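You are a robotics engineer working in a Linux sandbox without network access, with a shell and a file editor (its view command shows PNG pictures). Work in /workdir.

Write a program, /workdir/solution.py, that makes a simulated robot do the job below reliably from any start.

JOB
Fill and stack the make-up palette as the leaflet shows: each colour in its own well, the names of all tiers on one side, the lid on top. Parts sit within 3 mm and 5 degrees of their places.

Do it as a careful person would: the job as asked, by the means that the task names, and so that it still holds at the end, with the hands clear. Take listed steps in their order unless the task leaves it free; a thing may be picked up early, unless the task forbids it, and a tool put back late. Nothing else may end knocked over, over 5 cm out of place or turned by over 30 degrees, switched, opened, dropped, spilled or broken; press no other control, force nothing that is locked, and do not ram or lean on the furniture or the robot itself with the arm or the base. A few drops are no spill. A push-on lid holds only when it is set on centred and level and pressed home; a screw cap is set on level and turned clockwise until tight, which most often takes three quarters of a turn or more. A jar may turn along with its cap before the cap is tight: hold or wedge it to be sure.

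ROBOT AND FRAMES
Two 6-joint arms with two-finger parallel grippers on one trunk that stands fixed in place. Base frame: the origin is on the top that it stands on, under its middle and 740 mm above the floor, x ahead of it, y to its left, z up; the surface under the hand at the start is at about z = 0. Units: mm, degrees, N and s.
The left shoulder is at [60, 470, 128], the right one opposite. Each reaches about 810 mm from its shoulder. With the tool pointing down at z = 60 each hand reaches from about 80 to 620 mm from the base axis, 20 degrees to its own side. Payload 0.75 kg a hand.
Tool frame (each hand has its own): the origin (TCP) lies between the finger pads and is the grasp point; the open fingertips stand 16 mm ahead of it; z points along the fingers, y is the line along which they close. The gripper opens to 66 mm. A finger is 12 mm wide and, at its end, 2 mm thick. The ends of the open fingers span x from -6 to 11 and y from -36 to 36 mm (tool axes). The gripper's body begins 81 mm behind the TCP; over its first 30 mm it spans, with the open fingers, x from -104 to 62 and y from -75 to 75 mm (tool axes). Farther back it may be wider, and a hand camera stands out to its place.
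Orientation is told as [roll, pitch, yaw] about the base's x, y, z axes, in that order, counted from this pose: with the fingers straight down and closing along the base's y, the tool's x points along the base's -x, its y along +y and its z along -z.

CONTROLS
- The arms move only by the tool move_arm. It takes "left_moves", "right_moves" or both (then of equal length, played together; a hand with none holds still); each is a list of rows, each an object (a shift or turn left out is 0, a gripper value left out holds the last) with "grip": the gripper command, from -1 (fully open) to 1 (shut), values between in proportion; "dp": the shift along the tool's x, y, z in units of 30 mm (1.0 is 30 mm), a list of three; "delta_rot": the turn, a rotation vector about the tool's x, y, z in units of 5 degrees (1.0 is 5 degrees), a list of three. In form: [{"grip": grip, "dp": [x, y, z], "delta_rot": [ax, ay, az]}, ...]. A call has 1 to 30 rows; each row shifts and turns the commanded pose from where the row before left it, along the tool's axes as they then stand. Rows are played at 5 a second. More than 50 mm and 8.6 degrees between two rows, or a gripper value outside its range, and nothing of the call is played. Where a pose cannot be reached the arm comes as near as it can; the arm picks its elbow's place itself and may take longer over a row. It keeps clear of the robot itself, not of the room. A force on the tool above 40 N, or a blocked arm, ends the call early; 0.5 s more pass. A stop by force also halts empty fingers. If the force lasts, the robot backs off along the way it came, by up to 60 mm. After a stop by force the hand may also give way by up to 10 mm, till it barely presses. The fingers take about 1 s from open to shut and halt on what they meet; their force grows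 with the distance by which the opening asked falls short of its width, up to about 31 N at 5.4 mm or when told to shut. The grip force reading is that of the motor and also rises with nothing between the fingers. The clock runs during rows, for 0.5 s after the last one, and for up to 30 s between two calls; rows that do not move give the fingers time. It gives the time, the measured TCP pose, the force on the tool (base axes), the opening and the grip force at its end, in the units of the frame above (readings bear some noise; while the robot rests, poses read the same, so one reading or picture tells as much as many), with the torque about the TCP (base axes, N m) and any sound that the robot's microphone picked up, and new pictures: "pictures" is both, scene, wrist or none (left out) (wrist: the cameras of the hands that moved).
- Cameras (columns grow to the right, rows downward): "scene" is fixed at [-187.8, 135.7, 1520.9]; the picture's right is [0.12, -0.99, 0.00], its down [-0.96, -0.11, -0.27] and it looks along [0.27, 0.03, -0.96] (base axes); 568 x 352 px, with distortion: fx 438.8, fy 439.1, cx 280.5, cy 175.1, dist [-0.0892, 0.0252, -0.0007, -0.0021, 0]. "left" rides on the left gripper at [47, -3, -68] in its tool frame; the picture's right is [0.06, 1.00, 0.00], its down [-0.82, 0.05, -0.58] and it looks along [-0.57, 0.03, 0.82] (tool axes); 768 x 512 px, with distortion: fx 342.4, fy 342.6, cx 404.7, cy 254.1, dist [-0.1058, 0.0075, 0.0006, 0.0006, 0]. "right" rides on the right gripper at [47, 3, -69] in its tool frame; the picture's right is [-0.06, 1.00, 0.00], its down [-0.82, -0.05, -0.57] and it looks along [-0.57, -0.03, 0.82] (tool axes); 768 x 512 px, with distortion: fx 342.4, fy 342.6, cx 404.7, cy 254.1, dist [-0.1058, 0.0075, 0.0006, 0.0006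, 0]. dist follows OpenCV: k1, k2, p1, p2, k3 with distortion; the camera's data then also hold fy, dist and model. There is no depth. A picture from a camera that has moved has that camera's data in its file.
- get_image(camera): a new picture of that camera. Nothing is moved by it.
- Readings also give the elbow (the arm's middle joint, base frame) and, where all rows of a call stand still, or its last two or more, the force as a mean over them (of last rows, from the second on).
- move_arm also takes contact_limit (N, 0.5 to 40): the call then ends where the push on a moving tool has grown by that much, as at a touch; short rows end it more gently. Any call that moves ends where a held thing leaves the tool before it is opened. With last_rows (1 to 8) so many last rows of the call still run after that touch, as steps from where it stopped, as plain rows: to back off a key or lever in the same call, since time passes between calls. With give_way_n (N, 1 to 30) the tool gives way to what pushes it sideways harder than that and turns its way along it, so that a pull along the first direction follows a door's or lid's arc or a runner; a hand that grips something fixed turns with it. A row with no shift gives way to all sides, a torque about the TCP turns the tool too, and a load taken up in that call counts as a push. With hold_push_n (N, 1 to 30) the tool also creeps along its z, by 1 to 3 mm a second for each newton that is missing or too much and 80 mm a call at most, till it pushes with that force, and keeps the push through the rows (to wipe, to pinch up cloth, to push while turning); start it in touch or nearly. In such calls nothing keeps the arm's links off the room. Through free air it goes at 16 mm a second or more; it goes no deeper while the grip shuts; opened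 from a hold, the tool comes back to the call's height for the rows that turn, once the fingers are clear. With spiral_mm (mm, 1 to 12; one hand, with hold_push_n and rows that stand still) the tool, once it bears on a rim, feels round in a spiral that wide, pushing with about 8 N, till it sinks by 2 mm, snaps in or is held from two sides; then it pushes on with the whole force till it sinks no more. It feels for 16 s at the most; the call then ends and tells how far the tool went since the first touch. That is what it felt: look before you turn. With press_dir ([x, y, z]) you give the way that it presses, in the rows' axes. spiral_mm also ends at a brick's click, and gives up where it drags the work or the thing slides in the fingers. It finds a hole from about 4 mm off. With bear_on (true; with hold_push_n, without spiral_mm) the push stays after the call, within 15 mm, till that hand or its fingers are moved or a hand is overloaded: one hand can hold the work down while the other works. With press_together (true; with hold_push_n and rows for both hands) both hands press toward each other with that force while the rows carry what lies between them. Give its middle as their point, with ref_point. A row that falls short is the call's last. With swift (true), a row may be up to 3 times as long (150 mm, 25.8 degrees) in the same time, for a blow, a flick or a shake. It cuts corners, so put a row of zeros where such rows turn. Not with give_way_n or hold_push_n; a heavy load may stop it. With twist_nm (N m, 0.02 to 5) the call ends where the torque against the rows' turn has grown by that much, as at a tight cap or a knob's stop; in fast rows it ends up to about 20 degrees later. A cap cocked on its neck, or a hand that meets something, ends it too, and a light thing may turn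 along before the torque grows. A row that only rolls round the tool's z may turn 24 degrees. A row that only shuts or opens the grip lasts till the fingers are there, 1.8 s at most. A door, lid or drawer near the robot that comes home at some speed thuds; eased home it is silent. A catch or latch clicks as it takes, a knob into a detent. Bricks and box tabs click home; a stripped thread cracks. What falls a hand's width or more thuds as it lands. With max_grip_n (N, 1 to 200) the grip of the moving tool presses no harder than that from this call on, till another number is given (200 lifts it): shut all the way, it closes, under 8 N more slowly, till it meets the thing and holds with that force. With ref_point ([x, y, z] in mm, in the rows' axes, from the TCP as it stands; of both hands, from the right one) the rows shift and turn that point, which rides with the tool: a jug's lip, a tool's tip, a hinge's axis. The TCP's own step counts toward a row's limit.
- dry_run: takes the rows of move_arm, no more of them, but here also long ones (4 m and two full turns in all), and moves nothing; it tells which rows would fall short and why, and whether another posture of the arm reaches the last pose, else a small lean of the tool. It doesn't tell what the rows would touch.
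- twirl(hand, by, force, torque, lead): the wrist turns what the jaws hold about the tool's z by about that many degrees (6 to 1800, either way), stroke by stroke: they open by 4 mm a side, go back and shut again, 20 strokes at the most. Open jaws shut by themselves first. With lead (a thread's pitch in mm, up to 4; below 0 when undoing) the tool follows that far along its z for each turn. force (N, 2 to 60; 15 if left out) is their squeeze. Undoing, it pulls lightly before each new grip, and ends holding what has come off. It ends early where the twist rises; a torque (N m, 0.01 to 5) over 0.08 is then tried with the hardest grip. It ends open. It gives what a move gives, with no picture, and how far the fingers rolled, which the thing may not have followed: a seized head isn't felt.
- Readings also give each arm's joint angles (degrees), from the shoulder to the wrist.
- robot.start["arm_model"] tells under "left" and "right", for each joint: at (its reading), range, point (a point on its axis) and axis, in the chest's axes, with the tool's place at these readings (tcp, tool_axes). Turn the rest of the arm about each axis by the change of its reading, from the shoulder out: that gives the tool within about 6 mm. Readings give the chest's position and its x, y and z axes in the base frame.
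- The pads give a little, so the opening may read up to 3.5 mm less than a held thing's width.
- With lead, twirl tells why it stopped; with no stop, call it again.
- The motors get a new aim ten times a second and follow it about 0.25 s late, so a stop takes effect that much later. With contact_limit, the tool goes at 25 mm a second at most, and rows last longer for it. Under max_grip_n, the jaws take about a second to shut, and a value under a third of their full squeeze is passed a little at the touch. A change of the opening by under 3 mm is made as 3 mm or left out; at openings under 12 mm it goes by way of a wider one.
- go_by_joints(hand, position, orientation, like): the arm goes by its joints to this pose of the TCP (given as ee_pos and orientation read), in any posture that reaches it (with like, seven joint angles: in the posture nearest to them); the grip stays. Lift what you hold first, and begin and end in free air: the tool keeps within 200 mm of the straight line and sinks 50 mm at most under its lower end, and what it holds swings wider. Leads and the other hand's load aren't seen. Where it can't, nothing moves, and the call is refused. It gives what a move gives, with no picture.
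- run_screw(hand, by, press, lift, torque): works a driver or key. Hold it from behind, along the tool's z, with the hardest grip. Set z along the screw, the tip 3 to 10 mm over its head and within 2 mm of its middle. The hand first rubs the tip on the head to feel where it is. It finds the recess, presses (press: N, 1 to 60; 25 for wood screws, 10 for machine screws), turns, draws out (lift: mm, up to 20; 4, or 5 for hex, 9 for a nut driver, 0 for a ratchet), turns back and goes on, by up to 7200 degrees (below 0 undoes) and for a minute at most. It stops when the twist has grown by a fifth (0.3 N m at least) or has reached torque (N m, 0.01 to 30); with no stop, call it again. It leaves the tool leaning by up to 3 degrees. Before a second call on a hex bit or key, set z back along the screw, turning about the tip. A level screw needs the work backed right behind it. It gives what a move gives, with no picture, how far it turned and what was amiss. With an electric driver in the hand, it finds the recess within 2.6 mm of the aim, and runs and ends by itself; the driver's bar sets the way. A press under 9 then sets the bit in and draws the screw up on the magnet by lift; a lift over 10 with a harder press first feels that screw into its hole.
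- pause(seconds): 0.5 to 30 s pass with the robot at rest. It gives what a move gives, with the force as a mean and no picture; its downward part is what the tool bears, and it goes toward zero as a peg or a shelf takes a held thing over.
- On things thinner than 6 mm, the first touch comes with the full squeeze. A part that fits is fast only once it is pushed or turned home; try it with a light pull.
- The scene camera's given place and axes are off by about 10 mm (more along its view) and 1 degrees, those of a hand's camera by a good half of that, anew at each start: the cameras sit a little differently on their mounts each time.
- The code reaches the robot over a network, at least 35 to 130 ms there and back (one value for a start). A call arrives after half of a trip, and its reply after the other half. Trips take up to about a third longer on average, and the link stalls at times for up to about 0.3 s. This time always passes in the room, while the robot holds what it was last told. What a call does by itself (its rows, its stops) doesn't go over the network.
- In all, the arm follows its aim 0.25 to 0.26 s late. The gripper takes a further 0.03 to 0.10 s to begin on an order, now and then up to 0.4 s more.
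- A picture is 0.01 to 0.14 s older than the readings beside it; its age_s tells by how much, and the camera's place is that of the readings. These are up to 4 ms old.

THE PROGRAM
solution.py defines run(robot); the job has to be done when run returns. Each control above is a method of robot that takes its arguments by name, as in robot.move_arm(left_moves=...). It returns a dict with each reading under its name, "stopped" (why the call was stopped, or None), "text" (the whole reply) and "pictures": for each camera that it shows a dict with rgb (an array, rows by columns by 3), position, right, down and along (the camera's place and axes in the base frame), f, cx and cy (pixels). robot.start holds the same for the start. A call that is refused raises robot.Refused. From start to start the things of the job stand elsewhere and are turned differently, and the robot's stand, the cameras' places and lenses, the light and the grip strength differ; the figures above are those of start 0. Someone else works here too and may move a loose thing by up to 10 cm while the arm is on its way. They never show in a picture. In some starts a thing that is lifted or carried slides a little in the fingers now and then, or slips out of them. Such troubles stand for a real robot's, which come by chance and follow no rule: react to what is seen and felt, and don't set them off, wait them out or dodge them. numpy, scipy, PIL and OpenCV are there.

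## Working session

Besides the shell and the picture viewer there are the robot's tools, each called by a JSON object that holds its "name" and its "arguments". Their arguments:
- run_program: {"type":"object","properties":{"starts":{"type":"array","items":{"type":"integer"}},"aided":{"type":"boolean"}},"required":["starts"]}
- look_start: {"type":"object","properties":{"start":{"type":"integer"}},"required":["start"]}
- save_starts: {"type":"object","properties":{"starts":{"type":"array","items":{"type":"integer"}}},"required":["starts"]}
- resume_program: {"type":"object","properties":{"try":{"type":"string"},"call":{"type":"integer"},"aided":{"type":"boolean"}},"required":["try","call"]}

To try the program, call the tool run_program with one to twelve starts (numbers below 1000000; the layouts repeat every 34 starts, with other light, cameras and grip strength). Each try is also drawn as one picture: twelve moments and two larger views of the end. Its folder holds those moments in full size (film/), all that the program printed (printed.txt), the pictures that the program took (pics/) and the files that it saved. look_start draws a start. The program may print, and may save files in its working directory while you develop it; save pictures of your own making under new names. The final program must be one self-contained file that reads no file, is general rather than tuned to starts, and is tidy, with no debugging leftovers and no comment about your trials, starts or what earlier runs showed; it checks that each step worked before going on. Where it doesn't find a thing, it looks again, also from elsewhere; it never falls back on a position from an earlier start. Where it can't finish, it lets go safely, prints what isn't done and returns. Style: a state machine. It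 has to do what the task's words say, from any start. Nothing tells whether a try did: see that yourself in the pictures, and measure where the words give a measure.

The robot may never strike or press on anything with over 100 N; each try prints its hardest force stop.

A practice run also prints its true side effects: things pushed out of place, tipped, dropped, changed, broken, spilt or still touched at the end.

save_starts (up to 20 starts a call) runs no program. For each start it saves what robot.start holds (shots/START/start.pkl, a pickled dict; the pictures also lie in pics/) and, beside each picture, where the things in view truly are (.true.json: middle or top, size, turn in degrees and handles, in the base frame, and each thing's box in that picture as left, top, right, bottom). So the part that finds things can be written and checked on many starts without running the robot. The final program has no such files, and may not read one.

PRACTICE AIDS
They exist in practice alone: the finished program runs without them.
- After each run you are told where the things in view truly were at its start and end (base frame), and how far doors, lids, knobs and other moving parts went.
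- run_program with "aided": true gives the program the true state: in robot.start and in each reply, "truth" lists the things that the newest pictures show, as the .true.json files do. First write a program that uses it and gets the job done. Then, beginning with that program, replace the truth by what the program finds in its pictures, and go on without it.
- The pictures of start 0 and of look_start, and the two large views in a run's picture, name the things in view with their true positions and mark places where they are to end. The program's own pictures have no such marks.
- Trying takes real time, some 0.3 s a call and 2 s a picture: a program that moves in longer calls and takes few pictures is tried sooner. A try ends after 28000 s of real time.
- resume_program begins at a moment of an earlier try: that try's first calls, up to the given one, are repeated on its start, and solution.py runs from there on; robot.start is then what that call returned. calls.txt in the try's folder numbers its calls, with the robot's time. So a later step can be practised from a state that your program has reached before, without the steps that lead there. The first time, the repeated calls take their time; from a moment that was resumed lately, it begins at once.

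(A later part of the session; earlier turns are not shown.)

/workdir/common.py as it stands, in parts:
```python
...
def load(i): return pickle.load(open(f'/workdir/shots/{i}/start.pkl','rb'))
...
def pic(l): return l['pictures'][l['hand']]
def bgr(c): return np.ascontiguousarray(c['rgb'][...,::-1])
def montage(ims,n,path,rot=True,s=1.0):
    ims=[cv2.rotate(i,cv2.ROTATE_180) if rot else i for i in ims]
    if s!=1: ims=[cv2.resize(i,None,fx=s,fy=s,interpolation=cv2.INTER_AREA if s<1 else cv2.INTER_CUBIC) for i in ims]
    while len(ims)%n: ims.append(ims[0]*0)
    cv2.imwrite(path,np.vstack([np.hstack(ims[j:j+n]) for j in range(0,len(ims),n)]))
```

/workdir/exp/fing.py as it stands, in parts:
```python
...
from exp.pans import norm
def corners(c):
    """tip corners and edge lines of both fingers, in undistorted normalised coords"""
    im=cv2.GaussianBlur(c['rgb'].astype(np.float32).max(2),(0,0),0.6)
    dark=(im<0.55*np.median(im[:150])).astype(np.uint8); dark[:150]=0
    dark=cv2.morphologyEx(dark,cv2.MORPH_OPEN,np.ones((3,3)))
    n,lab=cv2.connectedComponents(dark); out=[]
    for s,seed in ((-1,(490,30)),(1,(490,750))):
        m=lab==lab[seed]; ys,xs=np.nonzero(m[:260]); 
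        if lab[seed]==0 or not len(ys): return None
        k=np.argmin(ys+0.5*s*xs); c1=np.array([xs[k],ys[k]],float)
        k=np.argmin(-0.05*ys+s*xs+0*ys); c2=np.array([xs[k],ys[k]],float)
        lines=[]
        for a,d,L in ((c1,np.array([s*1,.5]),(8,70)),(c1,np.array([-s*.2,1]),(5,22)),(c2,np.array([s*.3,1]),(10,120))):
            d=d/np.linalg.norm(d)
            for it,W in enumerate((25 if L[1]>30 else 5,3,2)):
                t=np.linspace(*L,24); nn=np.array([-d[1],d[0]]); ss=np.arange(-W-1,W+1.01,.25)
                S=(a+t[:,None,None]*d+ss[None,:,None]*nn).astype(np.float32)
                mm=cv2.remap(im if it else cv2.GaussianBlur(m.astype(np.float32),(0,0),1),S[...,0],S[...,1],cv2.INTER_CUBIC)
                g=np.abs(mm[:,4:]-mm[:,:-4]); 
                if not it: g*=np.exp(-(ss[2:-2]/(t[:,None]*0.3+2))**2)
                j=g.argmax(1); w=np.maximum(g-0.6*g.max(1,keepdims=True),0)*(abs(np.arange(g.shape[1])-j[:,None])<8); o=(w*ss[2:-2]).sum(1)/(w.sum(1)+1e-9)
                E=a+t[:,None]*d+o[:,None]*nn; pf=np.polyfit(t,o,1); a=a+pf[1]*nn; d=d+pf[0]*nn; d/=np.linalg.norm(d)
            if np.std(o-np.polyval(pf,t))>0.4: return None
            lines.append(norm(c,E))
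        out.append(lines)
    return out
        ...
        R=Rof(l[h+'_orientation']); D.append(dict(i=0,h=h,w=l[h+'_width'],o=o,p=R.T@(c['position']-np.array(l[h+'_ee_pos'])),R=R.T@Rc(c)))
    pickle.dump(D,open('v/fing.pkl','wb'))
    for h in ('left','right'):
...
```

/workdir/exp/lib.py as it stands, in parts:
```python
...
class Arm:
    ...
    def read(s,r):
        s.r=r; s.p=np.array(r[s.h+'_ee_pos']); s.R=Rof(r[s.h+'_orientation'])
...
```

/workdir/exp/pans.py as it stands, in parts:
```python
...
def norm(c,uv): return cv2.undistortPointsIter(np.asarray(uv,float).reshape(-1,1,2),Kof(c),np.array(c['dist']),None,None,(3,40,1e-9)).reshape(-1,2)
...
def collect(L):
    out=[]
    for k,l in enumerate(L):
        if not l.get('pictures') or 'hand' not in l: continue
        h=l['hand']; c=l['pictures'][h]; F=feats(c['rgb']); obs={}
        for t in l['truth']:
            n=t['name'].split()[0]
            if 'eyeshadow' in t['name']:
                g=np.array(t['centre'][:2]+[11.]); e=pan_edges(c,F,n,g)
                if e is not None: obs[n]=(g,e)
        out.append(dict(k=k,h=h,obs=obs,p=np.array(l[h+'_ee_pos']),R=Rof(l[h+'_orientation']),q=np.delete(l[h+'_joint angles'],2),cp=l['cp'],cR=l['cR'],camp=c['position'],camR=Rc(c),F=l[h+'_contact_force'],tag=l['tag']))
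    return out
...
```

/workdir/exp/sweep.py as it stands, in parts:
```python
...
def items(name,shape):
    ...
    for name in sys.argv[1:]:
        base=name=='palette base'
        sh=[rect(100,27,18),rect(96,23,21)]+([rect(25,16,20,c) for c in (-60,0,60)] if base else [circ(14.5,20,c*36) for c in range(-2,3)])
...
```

View /workdir/v/a.png

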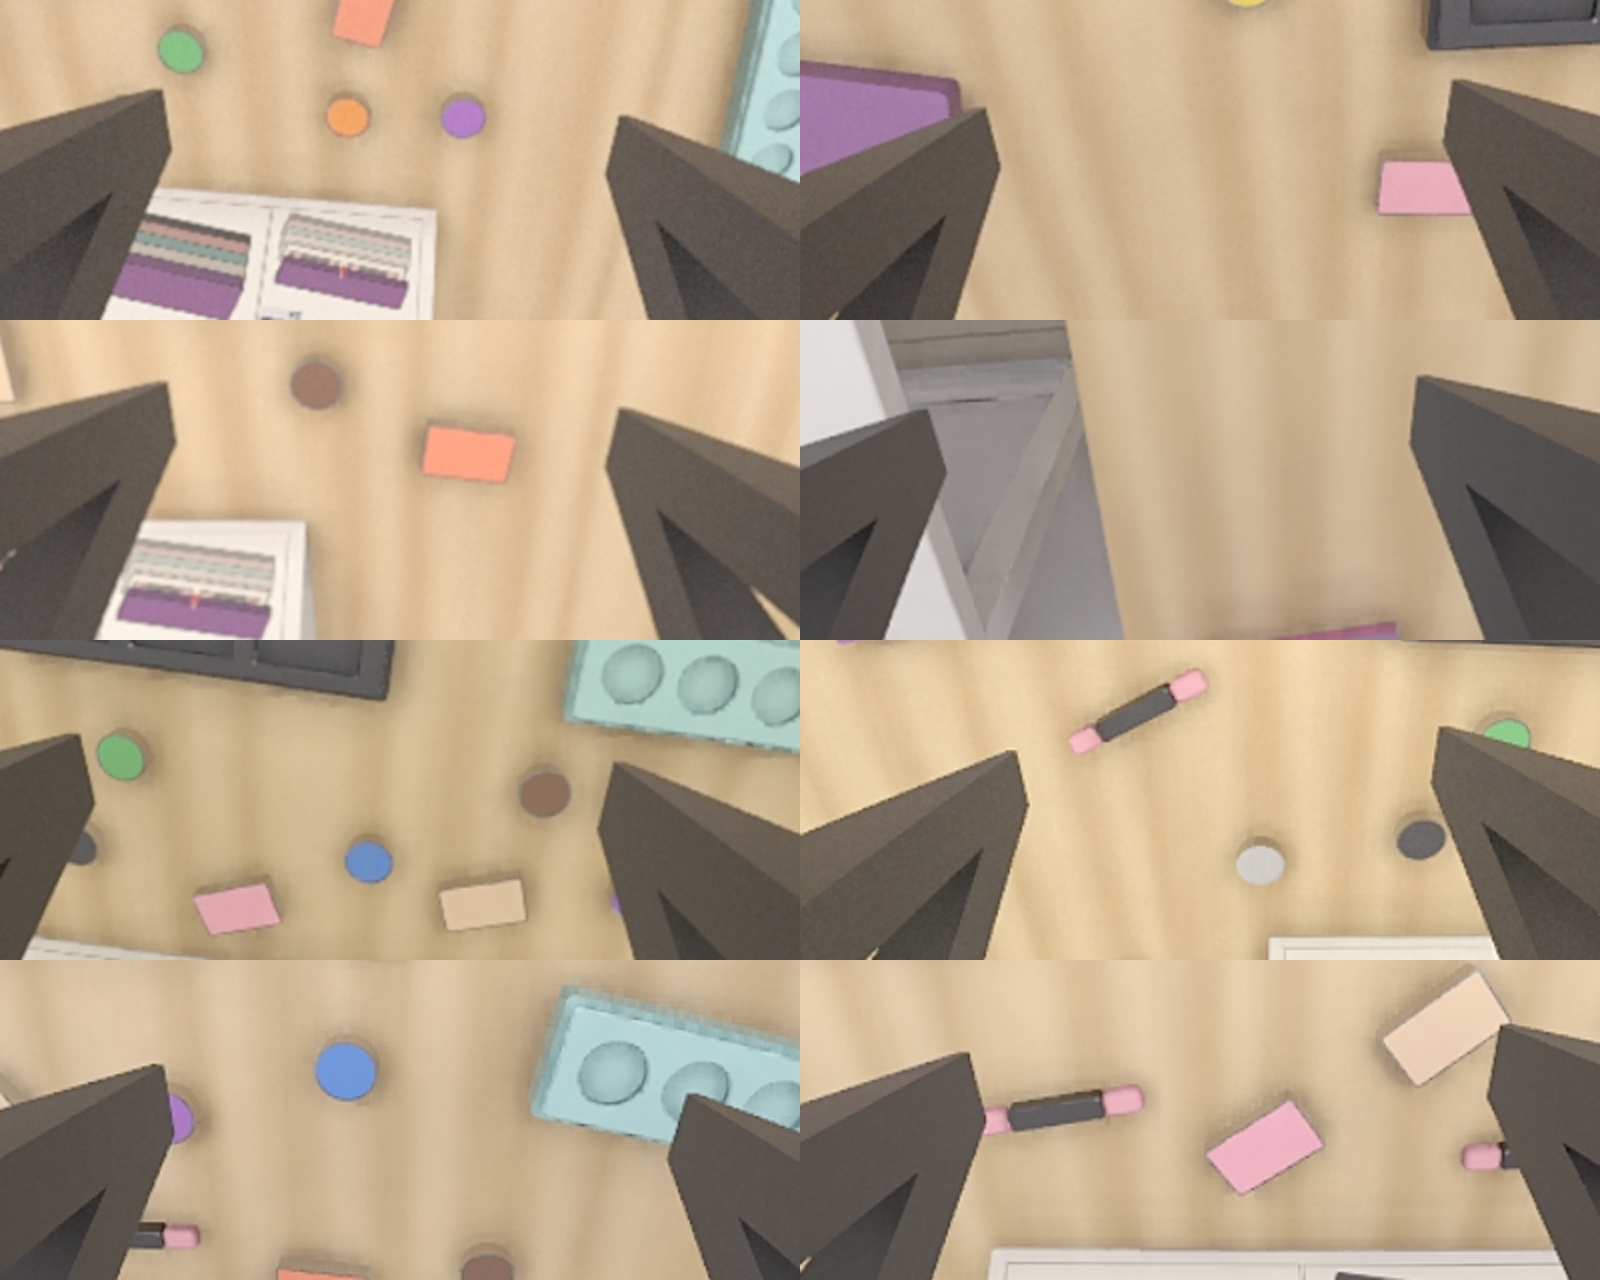

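```bash
cd /workdir; python - <<'E'
import re
s=open('exp/fing.py').read()
s=s.replace("if np.std(o-np.polyval(pf,t))>0.4: return None","if np.std(o-np.polyval(np.polyfit(t,o,2),t))>0.3: return None")
s=s.replace("m=lab==lab[seed];","m=lab==lab[seed]; m=m&((np.arange(768)-404)*s>0);").replace("(490,30)","(300,230)").replace("(490,750)","(320,600)")
s=s.replace("np.array([s*1,.5]),(8,70)","np.array([s*1,.55+.12*s*roll]),(8,70)").replace("np.array([-s*.2,1])","np.array([-s*.2-.06*roll,1])").replace("np.array([s*.3,1])","np.array([s*.35-.06*roll,1])").replace("def corners(c):","def corners(c,roll):").replace("corners(c)","corners(c,1 if h=='left' else -1)")
s=s.replace("for s,seed in ((-1,(300,230)),(1,(320,600))):","for s,seed in ((-1,(500,60)),(1,(500,730))):")
s=s.replace("ys,xs=np.nonzero(m[:260])","ys,xs=np.nonzero(m[:270])").replace("k=np.argmin(-0.05*ys+s*xs+0*ys)","k=np.argmin((0.06*roll*s-0.05)*ys+s*xs)")
open('exp/fing.py','w').write(s)
E
python exp/fing.py
cat > exp/fing2.py <<'E'
import sys; sys.path.insert(0,'/workdir')
from common import *
from scipy.optimize import least_squares
D=pickle.load(open('v/fing.pkl','rb')); keys=sorted({(d['i'],d['h']) for d in D})
nomR={h:Rot.from_matrix([d['R'] for d in D if d['h']==h]).mean().as_matrix() for h in ('left','right')}
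def model(m): return np.array([[m[0],m[1],-30],[m[2],m[3],m[4]],[m[5],m[6],m[7]],[m[8],m[9],-30]])
def res(x):
    M=model(x); r=[]
    for d in D:
        j=10+6*keys.index((d['i'],d['h'])); p=np.array([47,-3 if d['h']=='left' else 3,-68.])+x[j:j+3]; R=Rot.from_rotvec(x[j+3:j+6],degrees=True).as_matrix()@nomR[d['h']]
        for s,lines in zip((-1,1),d['o']):
            Q=((M+[0,d['w']/2,0])*[1,s,1]-p)@R
            for k,E in enumerate(lines):
                l=np.cross(Q[k],Q[k+1]); l/=np.hypot(*l[:2]); r.append((E[[1,12,22]]@l[:2]+l[2])*342/0.3)
    return np.r_[np.concatenate(r),(x[10:].reshape(-1,6)/[3.5,3.5,3.5,.5,.5,.5]).ravel()]
x=np.r_[15,15,5,0,17,-5,0,17,-15,3,np.zeros(6*len(keys))]
s=least_squares(res,x,loss='soft_l1',max_nfev=30); x=s.x
print(model(x)); C=x[10:].reshape(-1,6); print(len(C),C.mean(0),C.std(0)); print(np.percentile(abs(s.fun[:-C.size])*.3,[50,90,99]))
for k,c in zip(keys,C):
    if k[0] in (0,1,4): print(k,c)
print(nomR)
E
python exp/fing2.py
```

```text
fail 20
fail 54
fail 59
left 49.9 [  8.4 -25.9  -1.1 -25.8   8.3  20.   -1.5  20. ] [ 45.5  -3.  -66.7]
left 33.0 [  8.9 -17.9  -0.9 -17.8   8.8  12.3  -0.9  12.3] [ 45.7  -2.7 -66.4]
left 19 mean [  9.77 -31.96   0.03 -31.88   9.6   29.72  -0.15  29.71  47.4   -2.92 -66.88] 
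 std [2.87 4.02 3.19 4.03 2.8  3.46 3.09 3.48 0.83 1.04 0.28]
right 49.9 [ 10.9 -22.1   0.8 -22.1  11.2  25.7   1.3  25.7] [ 47.8   3.2 -69.1]
right 33.0 [ 11.  -13.8   1.  -13.7  11.4  17.6   1.1  17.6] [ 47.8   3.3 -68.8]
right 5 mean [  7.43 -30.33  -2.5  -30.35   7.45  32.53  -2.46  32.37  46.42   2.87 -68.6 ] 
 std [3.16 4.33 3.08 4.35 3.2  1.44 3.12 1.44 0.27 0.41 0.51]
[[ 18.044  16.784 -30.   ]
 [  6.358  -0.23   19.825]
 [ -3.785  -0.431  19.394]
 [-17.834   2.729 -30.   ]]
26 [-0.105  0.106 -0.276 -0.189 -0.257 -0.184] [2.436 1.708 3.613 0.823 0.584 0.52 ]
[0.157 0.563 1.934]
(0, 'left') [-1.312  2.031 -1.064 -0.361  0.277 -0.588]
(0, 'right') [-2.671 -1.076  0.396  0.018 -0.108  0.49 ]
(1, 'left') [-1.582  1.338 -3.928 -0.666 -1.182 -0.461]
(4, 'left') [-2.103  1.668  1.415 -0.31  -0.622 -0.577]
{'left': array([[ 0.06 , -0.817, -0.574],
       [ 0.998,  0.049,  0.035],
       [-0.   , -0.575,  0.818]]), 'right': array([[-0.06 , -0.817, -0.574],
       [ 0.998, -0.049, -0.034],
       [ 0.   , -0.575,  0.818]])}
```

```bash
cd /workdir; python -c "
from common import *
L=pickle.load(open('runs/005_start0/log.pkl','rb'))
g=lambda im:(255*(im/255.)**0.8).astype(np.uint8)
print(pic(L[3])['right'],pic(L[3])['position'],L[3]['right_orientation'])
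montage([g(bgr(pic(L[i]))[:400,84:684]) for i in (6,8,13,26,28,32,38,39,45)],3,'v/a.png',rot=False)
"
```

```text
[-0.569  0.822  0.009] [190.  -90.7 147.7] [0.4, -0.9, 38.1]
```

View /workdir/v/a.png

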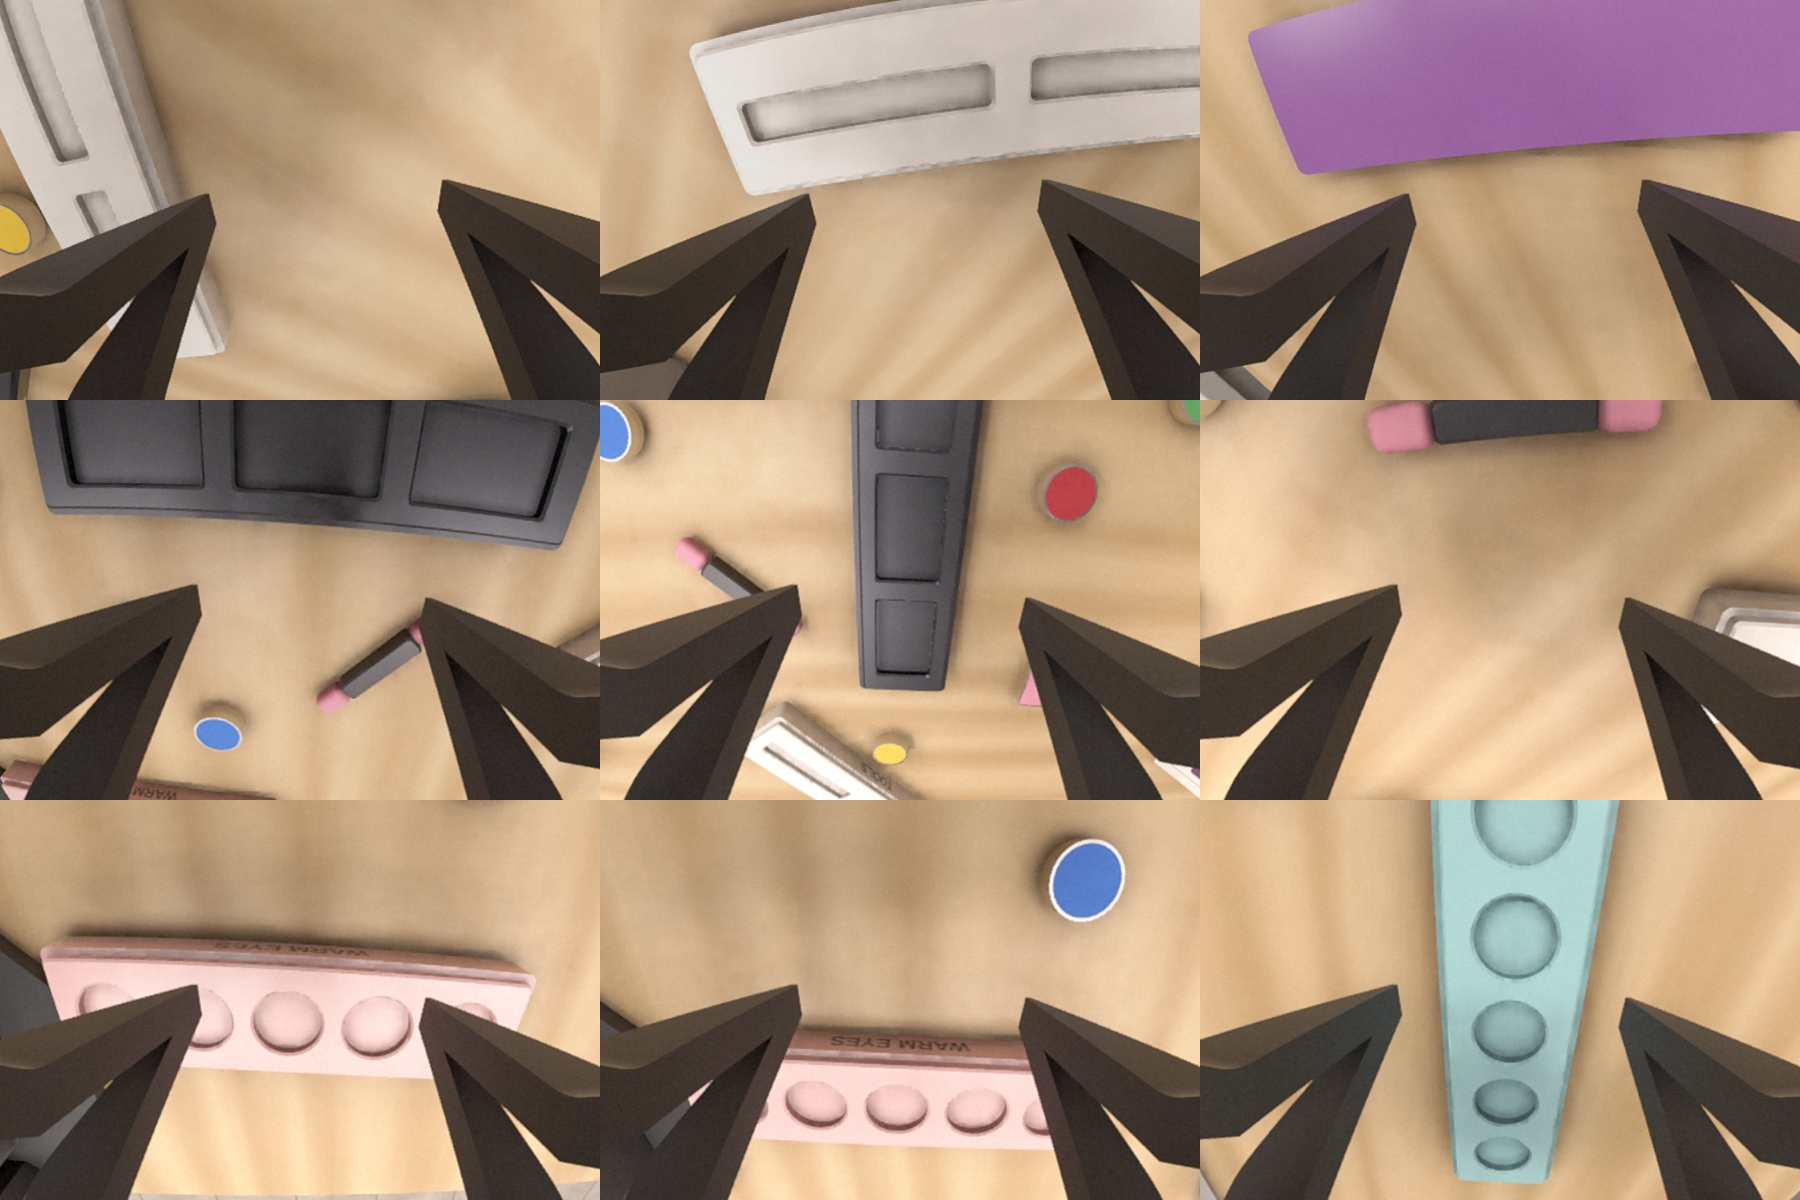

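```bash
mkdir -p /workdir/src; cd /workdir; cat > src/a_head.py <<'E'
"""Fill and stack the make-up palette with two arms and their wrist cameras.

Lengths are in mm and angles in degrees. A pose is a 4x4 matrix. A part's own frame has its
origin in the middle of its underside, z up and x along its length; a tier's name is on its -y side.
"""
import itertools
from dataclasses import dataclass

import cv2
import numpy as np
from scipy.spatial.transform import Rotation

E
cat > src/b_geom.py <<'E'

# ---------------------------------------------------------------------------------------- geometry

def rot(axis, angle):
    """The pose that turns by angle about axis 0, 1 or 2."""
    c, s = np.cos(np.radians(angle)), np.sin(np.radians(angle))
    i, j = (axis + 1) % 3, (axis + 2) % 3
    pose = np.eye(4)
    pose[i, i], pose[i, j], pose[j, i], pose[j, j] = c, -s, s, c
    return pose


def shift(x=0.0, y=0.0, z=0.0):
    pose = np.eye(4)
    pose[:3, 3] = x, y, z
    return pose


def level(x, y, z, yaw):
    return shift(x, y, z) @ rot(2, yaw)


def nudge(change):
    """The pose of a shift (three numbers) and a rotation vector (three numbers)."""
    pose = shift(*change[:3])
    pose[:3, :3] = cv2.Rodrigues(np.radians(np.asarray(change[3:], float)))[0]
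    return pose


def inv(pose):
    return np.linalg.inv(pose)


def carry(pose, points):
    return np.asarray(points, float) @ pose[:3, :3].T + pose[:3, 3]


def turn_of(pose):
    return Rotation.from_matrix(pose[:3, :3]).as_rotvec(degrees=True)


def yaw_of(pose):
    return np.degrees(np.arctan2(pose[1, 0], pose[0, 0]))


def tilt_of(pose):
    return np.degrees(np.arccos(min(abs(pose[2, 2]), 1.0)))


def wrap(angle, period=360.0):
    return (angle + period / 2) % period - period / 2


def length(vectors):
    return np.linalg.norm(vectors, axis=-1)


def solve(residuals, x, spread, rounds=6, width=1.0):
    """Robust least squares; spread tells how far each unknown may be expected to lie from zero."""
    x, spread = np.array(x, float), np.asarray(spread, float)
    for _ in range(rounds):
        r = residuals(x)
        slopes = np.array([(residuals(x + d) - r) / 1e-3 for d in np.eye(len(x)) * 1e-3])
        weighted = slopes / (1 + (r / width) ** 2)
        step = np.linalg.solve(weighted @ slopes.T + np.diag(spread ** -2), weighted @ r + x / spread ** 2)
        x -= step
        if np.abs(step).max() < 0.005:
            break
    return x


# -------------------------------------------------------------------------------------- kinematics

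SIDE = {"left": 1, "right": -1}
UPPER_ARM, FOREARM, HAND = (60.0, 0.0, 300.0), 300.0, 199.7
TIP = 16.0                                      # the fingertips stand this far ahead of the TCP
FULL_OPENING = 66.0
POINTING_DOWN = np.diag([-1.0, 1.0, -1.0, 1.0])


def shoulder(hand):
    return np.array([60.0, 470.0 * SIDE[hand], 128.1])


def forward(hand, joints):
    """The tool's pose for the joints: heading, shoulder, elbow, roll, pitch and spin."""
    return (shift(*shoulder(hand)) @ rot(2, joints[0]) @ rot(1, joints[1]) @ shift(*UPPER_ARM)
            @ rot(1, joints[2]) @ shift(z=FOREARM)
            @ rot(2, joints[3]) @ rot(1, joints[4]) @ rot(2, joints[5]) @ shift(z=HAND))


def inverse(hand, tool):
    """The joints for a tool pose; a pose out of reach gives a stretched elbow."""
    wrist = tool[:3, 3] - HAND * tool[:3, 2] - shoulder(hand)
    reach, upper = length(wrist), length(UPPER_ARM)
    crank = np.arctan2(UPPER_ARM[0], UPPER_ARM[2])
    bend = np.arccos(np.clip((reach ** 2 - upper ** 2 - FOREARM ** 2) / (2 * upper * FOREARM), -1, 1))
    lift = np.arccos(np.clip((reach ** 2 + upper ** 2 - FOREARM ** 2) / (2 * upper * reach), -1, 1))
    arm = np.degrees([np.arctan2(wrist[1], wrist[0]),
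                      np.arctan2(length(wrist[:2]), wrist[2]) - lift - crank, bend + crank])
    rest = (rot(2, arm[0]) @ rot(1, arm[1] + arm[2])).T @ tool
    return np.r_[arm, np.degrees([np.arctan2(rest[1, 2], rest[0, 2]), np.arccos(np.clip(rest[2, 2], -1, 1)),
                                  np.arctan2(rest[2, 1], -rest[2, 0])])]


def tool_pose(position, yaw, pitch=0.0, roll=0.0):
    """A tool pointing down, then leaning by pitch about its closing line and by roll across it."""
    return level(*position, yaw) @ rot(1, pitch) @ rot(0, roll) @ POINTING_DOWN


def read_tool(reply, hand):
    pose = shift(*reply[hand + "_ee_pos"])
    pose[:3, :3] = Rotation.from_euler("xyz", reply[hand + "_orientation"], degrees=True).as_matrix()
    return pose @ POINTING_DOWN


def read_camera(picture):
    pose = shift(*picture["position"])
    axes = np.transpose([picture["right"], picture["down"], picture["along"]])
    pose[:3, :3] = Rotation.from_matrix(axes).as_matrix()
    return pose

E
cat > exp/t1.py <<'E'
import sys; sys.path.insert(0,'/workdir')
from common import *
for f in ('a_head','b_geom'): exec(open(f'/workdir/src/{f}.py').read())
L=pickle.load(open('runs/006_start1/log.pkl','rb'))
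for h in ('left','right'):
    M=[]
    for l in L:
        if l.get('hand')==h and l.get('pictures'):
            T=read_tool(l,h); m=inv(T)@read_camera(l['pictures'][h]); M.append(m)
            q=inverse(h,T); assert abs(forward(h,q)-T).max()<1e-6
    X=np.array([np.r_[m[:3,3],turn_of(inv(M[0])@m)] for m in M]); print(h,X.mean(0),X.std(0), q, l[h+'_joint angles'])
print([ (l['hand'],np.round(l[l['hand']+'_ee_pos']).tolist(),np.round(l[l['hand']+'_orientation']).tolist()) for l in L[5:20]])
E
python exp/t1.py
```

```text
left [ 46.559  -3.101 -66.791   0.059  -0.074  -0.012] [0.966 1.051 0.26  0.039 0.046 0.034] [ -4.259 -15.825 112.141   0.05   84.389  -4.064] [4.0, -16.6, 0.0, 112.4, 0.1, 84.3, 4.0]
right [ 47.199   2.759 -68.86   -0.025   0.05    0.003] [0.593 0.503 0.255 0.048 0.042 0.03 ] [  3.419 -15.79  112.109  -0.068  84.286   3.126] [3.4, -15.7, 0.0, 112.0, -0.1, 84.3, 3.1]
[('left', [229.0, -54.0, 150.0], [-5.0, 23.0, 79.0]), ('left', [213.0, 251.0, 172.0], [-1.0, 0.0, 167.0]), ('left', [352.0, 27.0, 119.0], [-2.0, 4.0, -178.0]), ('left', [181.0, 250.0, 117.0], [-1.0, 17.0, 81.0]), ('left', [437.0, 58.0, 102.0], [5.0, 4.0, -154.0]), ('left', [323.0, 347.0, 159.0], [-2.0, 11.0, -49.0]), ('left', [234.0, -8.0, 162.0], [-9.0, 15.0, 54.0]), ('left', [214.0, 143.0, 121.0], [-11.0, 5.0, 139.0]), ('left', [388.0, -29.0, 77.0], [-4.0, 21.0, 166.0]), ('left', [345.0, 278.0, 84.0], [8.0, -4.0, -172.0]), ('left', [228.0, 223.0, 166.0], [6.0, 7.0, -84.0]), ('left', [196.0, 160.0, 126.0], [4.0, 7.0, 48.0]), ('left', [287.0, 252.0, 115.0], [-5.0, 9.0, 175.0]), ('left', [336.0, 79.0, 161.0], [1.0, 7.0, -102.0]), ('left', [270.0, 109.0, 182.0], [-10.0, 18.0, -119.0])]
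```

```bash
cd /workdir; cat > src/c_parts.py <<'E'

# ------------------------------------------------------------------------------------------- parts

def ring(a, b, radius, z, centre=0.0, step=4.0):
    """Points round a rounded rectangle of half sizes a and b, with their outward normals."""
    points, normals = [], []
    for k in range(4):
        along, out = (b, a) if k % 2 == 0 else (a, b)
        quarter = rot(2, 90 * k)
        for t in np.linspace(-1, 1, 2 * int(np.ceil((along - radius) / step)) + 1)[1::2]:
            points.append(carry(quarter, [out, t * (along - radius), z]))
            normals.append(quarter[:3, 0])
        for t in np.linspace(0, 90, 2 * int(1.6 * radius / step) + 1)[1::2]:
            normals.append((quarter @ rot(2, t))[:3, 0])
            points.append(carry(quarter, [out - radius, along - radius, z]) + radius * normals[-1])
    return np.array(points) + [centre, 0, 0], np.array(normals)


@dataclass
class Shape:
    size: tuple                 # length, width, height
    face: tuple                 # length and width of the coloured top face
    symmetry: float             # the turn after which it looks the same; 0 for a round thing
    wells: tuple = ()           # middles of its wells along x
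    well: tuple = ()            # half length, half width and corner radius of a well's mouth


ROUND = Shape((27.0, 27.0, 11.0), (24.8, 24.8), 0)
BLUSH = Shape((48.0, 30.0, 11.0), (46.0, 28.0), 180)
APPLICATOR = Shape((78.0, 11.0, 10.0), (48.0, 10.0), 180)
BASE = Shape((200.0, 54.0, 21.0), (192.5, 46.5), 180, (-60.0, 0.0, 60.0), (25.5, 16.5, 2.0))
EYES = Shape((200.0, 54.0, 21.0), (192.5, 46.5), 180, (-73.0, -36.5, 0.0, 36.5, 73.0), (15.0, 15.0, 15.0))
TOOLS = Shape((200.0, 54.0, 21.0), (192.5, 46.5), 180, (-47.5, 47.5), (41.0, 7.0, 2.0))
LID = Shape((200.0, 54.0, 18.0), (200.0, 54.0), 180)

# Colours are logarithms relative to the table: brightness, red over green, green over blue.
PALETTE = {
    "base": (BASE, (-0.97, -0.18, -0.38)),
    "pink blush": (BLUSH, (0.14, 0.25, -0.44)),
    "beige blush": (BLUSH, (0.13, 0.01, -0.10)),
    "orange blush": (BLUSH, (-0.17, 0.46, 0.00)),
    "pink tier": (EYES, (0.17, 0.06, -0.29)),
    "cream pan": (ROUND, (0.35, -0.14, -0.19)),
    "yellow pan": (ROUND, (-0.13, 0.01, 0.81)),
    "orange pan": (ROUND, (-0.28, 0.42, 0.44)),
    "red pan": (ROUND, (-0.61, 0.98, -0.42)),
    "brown pan": (ROUND, (-0.68, 0.17, -0.09)),
    "teal tier": (EYES, (0.05, -0.46, -0.31)),
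    "silver pan": (ROUND, (0.08, -0.17, -0.34)),
    "green pan": (ROUND, (-0.35, -0.78, 0.26)),
    "blue pan": (ROUND, (-0.26, -0.66, -0.89)),
    "purple pan": (ROUND, (-0.21, 0.35, -1.04)),
    "black pan": (ROUND, (-0.93, -0.16, -0.34)),
    "white tier": (TOOLS, (0.42, -0.15, -0.28)),
    "first applicator": (APPLICATOR, (-1.0, -0.15, -0.33)),
    "second applicator": (APPLICATOR, (-1.0, -0.15, -0.33)),
    "lid": (LID, (-0.45, 0.35, -0.92)),
}

E
cat > src/d_view.py <<'E'

# ---------------------------------------------------------------------------------------- pictures

# The outline of the +y finger as the hand's camera sees it, with the gripper shut (tool frame).
FINGER_EDGE = np.array([[18.0, 16.8, -33.5], [6.0, -0.2, 16.0], [-4.0, -0.4, 16.0], [-17.8, 2.7, -33.5]])


def sample(image, pixels):
    pixels = np.clip(pixels, -50, 2000).astype(np.float32)
    flat = pixels.reshape(-1, pixels.shape[-2], 2)
    values = cv2.remap(image, flat[..., 0].copy(), flat[..., 1].copy(), cv2.INTER_LINEAR)
    return values.reshape(pixels.shape[:-1] + image.shape[2:])


class View:
    """A picture of a hand's camera, with the joints as they were read."""

    def __init__(self, arm, reply):
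        picture = reply["pictures"][arm.hand]
        self.arm, self.opening = arm, reply[arm.hand + "_width"]
        self.joints = inverse(arm.hand, read_tool(reply, arm.hand))
        self.focal = np.array([picture["f"], picture["fy"]])
        self.centre, self.bend = np.array([picture["cx"], picture["cy"]]), np.array(picture["dist"])
        self.rgb = cv2.GaussianBlur(picture["rgb"].astype(np.float32), (0, 0), 0.7)
        logs = np.log(self.rgb + 4)
        tint = np.dstack([logs.mean(2), logs[..., 0] - logs[..., 1], logs[..., 1] - logs[..., 2]])
        wood = cv2.inRange(tint, (4.2, 0.08, 0.22), (5.6, 0.4, 0.6)) > 0
        self.tint = tint - (np.median(tint[wood], 0) if wood.mean() > 0.03 else np.float32([5.05, 0.22, 0.36]))
        self.update()

    def update(self):
        """Takes over the arm's present calibration."""
        self.tool = forward(self.arm.hand, self.joints + self.arm.offsets)
        self.camera = self.tool @ self.arm.mount
        self.free = self._beside_fingers()

    def pixels(self, seen):
        """Where points given in the camera's frame lie in the picture."""
        x = seen[..., :2] / np.maximum(seen[..., 2:], 1.0)
        r2 = np.minimum((x * x).sum(-1, keepdims=True), 3.5)
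        k1, k2, p1, p2 = self.bend[:4]
        skew = 2 * x * (x @ [p2, p1])[..., None] + r2 * [p2, p1]
        return (x * (1 + k1 * r2 + k2 * r2 * r2) + skew) * self.focal + self.centre

    def project(self, points):
        return self.pixels(carry(inv(self.camera), points))

    def rays(self, pixels):
        """The directions of pixels in the camera's frame."""
        rays = np.ones(np.shape(pixels)[:-1] + (3,))
        rays[..., :2] = (pixels - self.centre) / self.focal
        for _ in range(12):
            rays[..., :2] += 1.2 * (pixels - self.pixels(rays)) / self.focal
        return rays

    def on_plane(self, pixels, z):
        rays = self.rays(pixels) @ self.camera[:3, :3].T
        return self.camera[:3, 3] + rays * (z - self.camera[2, 3]) / np.minimum(rays[..., 2:], -0.05)

    def shows(self, pixels):
        return sample(self.free, pixels) > 0.99

    def finger_edges(self):
        return [(FINGER_EDGE + [0, self.opening / 2, 0]) * [1, side, 1] for side in (-1, 1)]

    def _beside_fingers(self):
        """1 where the picture shows the room, 0 where it shows the gripper."""
        free = np.ones(self.rgb.shape[:2], np.float32)
        for side, (root, tip, heel, foot) in zip((-1, 1), self.finger_edges()):
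            hump = np.array([22.0, side * (self.opening / 2 + 10), -19.0])
            corners = [hump + [0, side * 70, 0], hump, tip + 0.55 * (root - tip), tip, heel, foot + 0.7 * (foot - heel)]
            line = np.concatenate([np.linspace(a, b, 6) for a, b in zip(corners, corners[1:])])
            line = self.pixels(carry(inv(self.arm.mount), line))
            rim = self.centre[0] + side * 600
            outline = np.int32(np.round([[rim, line[0, 1]], *line, [line[-1, 0], 900], [rim, 900]]))
            cv2.fillPoly(free, [outline], 0)
            cv2.polylines(free, [outline], True, 0, 7)
        free[:2], free[-2:], free[:, :2], free[:, -2:] = 0, 0, 0, 0
        return free


def colour_gap(tint, colour):
    """How unlike a colour the tints are; 1 is about as far as light and shade take them."""
    colour = np.float32(colour)
    leeway = np.float32([0.4, 0.08 + 0.17 * abs(colour[1]), 0.11 + 0.17 * abs(colour[2])])
    return length((tint - colour) / leeway)


def small_parts(view):
    """Finds the pans in a picture as plain patches of the right size: (name, pose, colour gap)."""
    root = np.sqrt(view.rgb + 8)
    slope = np.sqrt((cv2.Sobel(root, -1, 1, 0) ** 2 + cv2.Sobel(root, -1, 0, 1) ** 2).sum(2)) / 8
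    found = []
    for limit in (0.1, 0.16, 0.28, 0.5):
        plain = cv2.morphologyEx(np.uint8((slope < limit) & (view.free > 0)), cv2.MORPH_OPEN, np.ones((3, 3)))
        count, labels, boxes, _ = cv2.connectedComponentsWithStats(plain, connectivity=4)
        for label in range(1, count):
            left, top, wide, high, area = boxes[label]
            if not 60 < area < 40000:
                continue
            window = np.s_[max(top - 4, 0):top + high + 4, max(left - 4, 0):left + wide + 4]
            patch = np.uint8(labels[window] == label)
            grown = cv2.dilate(patch, cv2.getStructuringElement(cv2.MORPH_ELLIPSE, (5, 5)))
            border = max(cv2.findContours(grown, cv2.RETR_EXTERNAL, cv2.CHAIN_APPROX_NONE)[0], key=len)[:, 0]
            border = border + np.array([window[1].start, window[0].start], float)
            shape, pose = outline_of(view, border)
            if shape and view.shows(border).mean() > 0.9:
                tint = np.median(view.tint[window][patch > 0], 0)
                gap, name = min((colour_gap(tint, colour), name) for name, (kind, colour) in PALETTE.items()
                                if kind is shape or kind is (EYES if shape is ROUND else BASE))
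                if gap < 1.5 and PALETTE[name][0] is shape and all(length(pose[:2, 3] - p[:2, 3]) > 8 for _, p, _ in found):
                    found.append((name, pose, gap))
    return found


def outline_of(view, border):
    """The kind of pan whose top has this border in the picture, and its pose; or two Nones."""
    points = view.on_plane(border, ROUND.size[2])
    if length(points - view.camera[:3, 3]).max() > min(560.0, 2.6 * view.camera[2, 3]):
        return None, None
    flat = np.float32(points[:, :2])
    middle, (long, short), yaw = cv2.minAreaRect(flat)
    if long < short:
        long, short, yaw = short, long, yaw + 90
    fill = cv2.contourArea(flat) / max(long * short, 1.0)
    if 19 < short and long < 31 and long < 1.25 * short and 0.72 < fill < 0.87:
        return ROUND, level(*middle, 0, 0)
    if 39 < long < 54 and 22 < short < 34 and fill > 0.85:
        return BLUSH, level(*middle, 0, yaw)
    return None, None

E
cat > exp/base.py <<'E'
import sys,time,glob; sys.path.insert(0,'/workdir')
from common import load,truth,pickle,montage,bgr,json
for f in sorted(glob.glob('/workdir/src/[a-y]_*.py')): exec(compile(open(f).read(),f,'exec'))
np.set_printoptions(precision=2,suppress=True,linewidth=200)
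def tname(n): return n.replace(' eyeshadow','').replace('palette base','base').replace('palette ','').replace('blush pan','blush')
def tpose(t): return level(t['centre'][0],t['centre'][1],t['foot_top_z'][0],t['yaw'])
class FakeArm:
    def __init__(s,h,start):
        s.hand=h; s.offsets=np.zeros(6); s.mount=inv(read_tool(start,h))@read_camera(start['pictures'][h]); s.mount[:3,3]=47,-3*SIDE[h],-68
def show(v,g=0.8): return (255*(np.ascontiguousarray(v.rgb[...,::-1])/255.)**g).astype(np.uint8)
E
cat > exp/t2.py <<'E'
from base import *
from collections import Counter
hit=Counter(); tot=Counter(); bad=[]; t0=time.time(); miss=[]
for f in ('v0','v1','v4'):
    V=pickle.load(open(f'/workdir/v/{f}.pkl','rb'))
    for c in V[::2]:
        h=c['hand']; a=FakeArm.__new__(FakeArm); a.hand=h; a.offsets=np.zeros(6)
        T=np.eye(4); T[:3,3],T[:3,:3]=c['tool']; a.mount=inv(T)@read_camera(c)
        r={'pictures':{h:c},h+'_width':c['width'],h+'_ee_pos':T[:3,3],h+'_orientation':Rotation.from_matrix((T@POINTING_DOWN)[:3,:3]).as_euler('xyz',degrees=True)}
        v=View(a,r); tr={tname(t['name']):tpose(t) for t in c['truth']}
        D=small_parts(v); got=set()
        for n,p,g in D:
            if n in tr and length(p[:2,3]-tr[n][:2,3])<12: got.add(n)
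            else: bad.append((f,c['k'],n,p[:2,3].round(),round(g,2)))
        for n,p in tr.items():
            s=PALETTE.get(n,(None,))[0]
            if s in (ROUND,BLUSH):
                P=carry(p,ring(s.size[0]/2+2,s.size[1]/2+2,12,11)[0])
                if v.shows(v.project(P)).all() and length(P[0]-v.camera[:3,3])<min(450,2.2*v.camera[2,3]):
                    tot[n]+=1; hit[n]+=n in got
                    if n not in got: u=v.project(carry(p,[0,0,11])).astype(int)+50; miss.append(np.pad(show(v),((50,50),(50,50),(0,0)))[u[1]-50:u[1]+50,u[0]-50:u[0]+50])
print({n:f'{hit[n]}/{tot[n]}' for n in tot},time.time()-t0); print(len(bad),bad[:30])
montage(miss[:60],12,'/workdir/v/a.png',rot=False,s=1.3)
im=show(v); im[v.free==0]//=2; im[v.free==0,2]+=80; cv2.imwrite('/workdir/v/b.png',im)
E
cd exp; python t2.py
```

```text
{'pink blush': '33/33', 'orange blush': '19/19', 'orange pan': '26/26', 'green pan': '50/50', 'purple pan': '12/12', 'black pan': '36/36', 'silver pan': '25/25', 'red pan': '40/42', 'brown pan': '31/31', 'cream pan': '45/45', 'yellow pan': '62/62', 'blue pan': '34/34', 'beige blush': '18/18'} 14.526922225952148
13 [('v0', 38, 'cream pan', array([ 89., 226.]), np.float32(0.94)), ('v0', 9, 'silver pan', array([-63., 178.]), np.float32(1.26)), ('v0', 9, 'brown pan', array([ 64., 170.]), np.float32(0.81)), ('v0', 9, 'black pan', array([-132.,   79.]), np.float32(0.93)), ('v1', 19, 'cream pan', array([-102.,  373.]), np.float32(0.81)), ('v1', 47, 'cream pan', array([209., 320.]), np.float32(1.14)), ('v1', 87, 'silver pan', array([ 716., -257.]), np.float32(0.69)), ('v4', 17, 'cream pan', array([-61., 297.]), np.float32(0.73)), ('v4', 45, 'cream pan', array([-60.,  72.]), np.float32(0.7)), ('v4', 45, 'cream pan', array([-60.,  47.]), np.float32(0.68)), ('v4',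 65, 'cream pan', array([ -85., -174.]), np.float32(0.99)), ('v4', 91, 'black pan', array([139., 135.]), np.float32(0.44)), ('v4', 91, 'black pan', array([161., 136.]), np.float32(0.38))]
```

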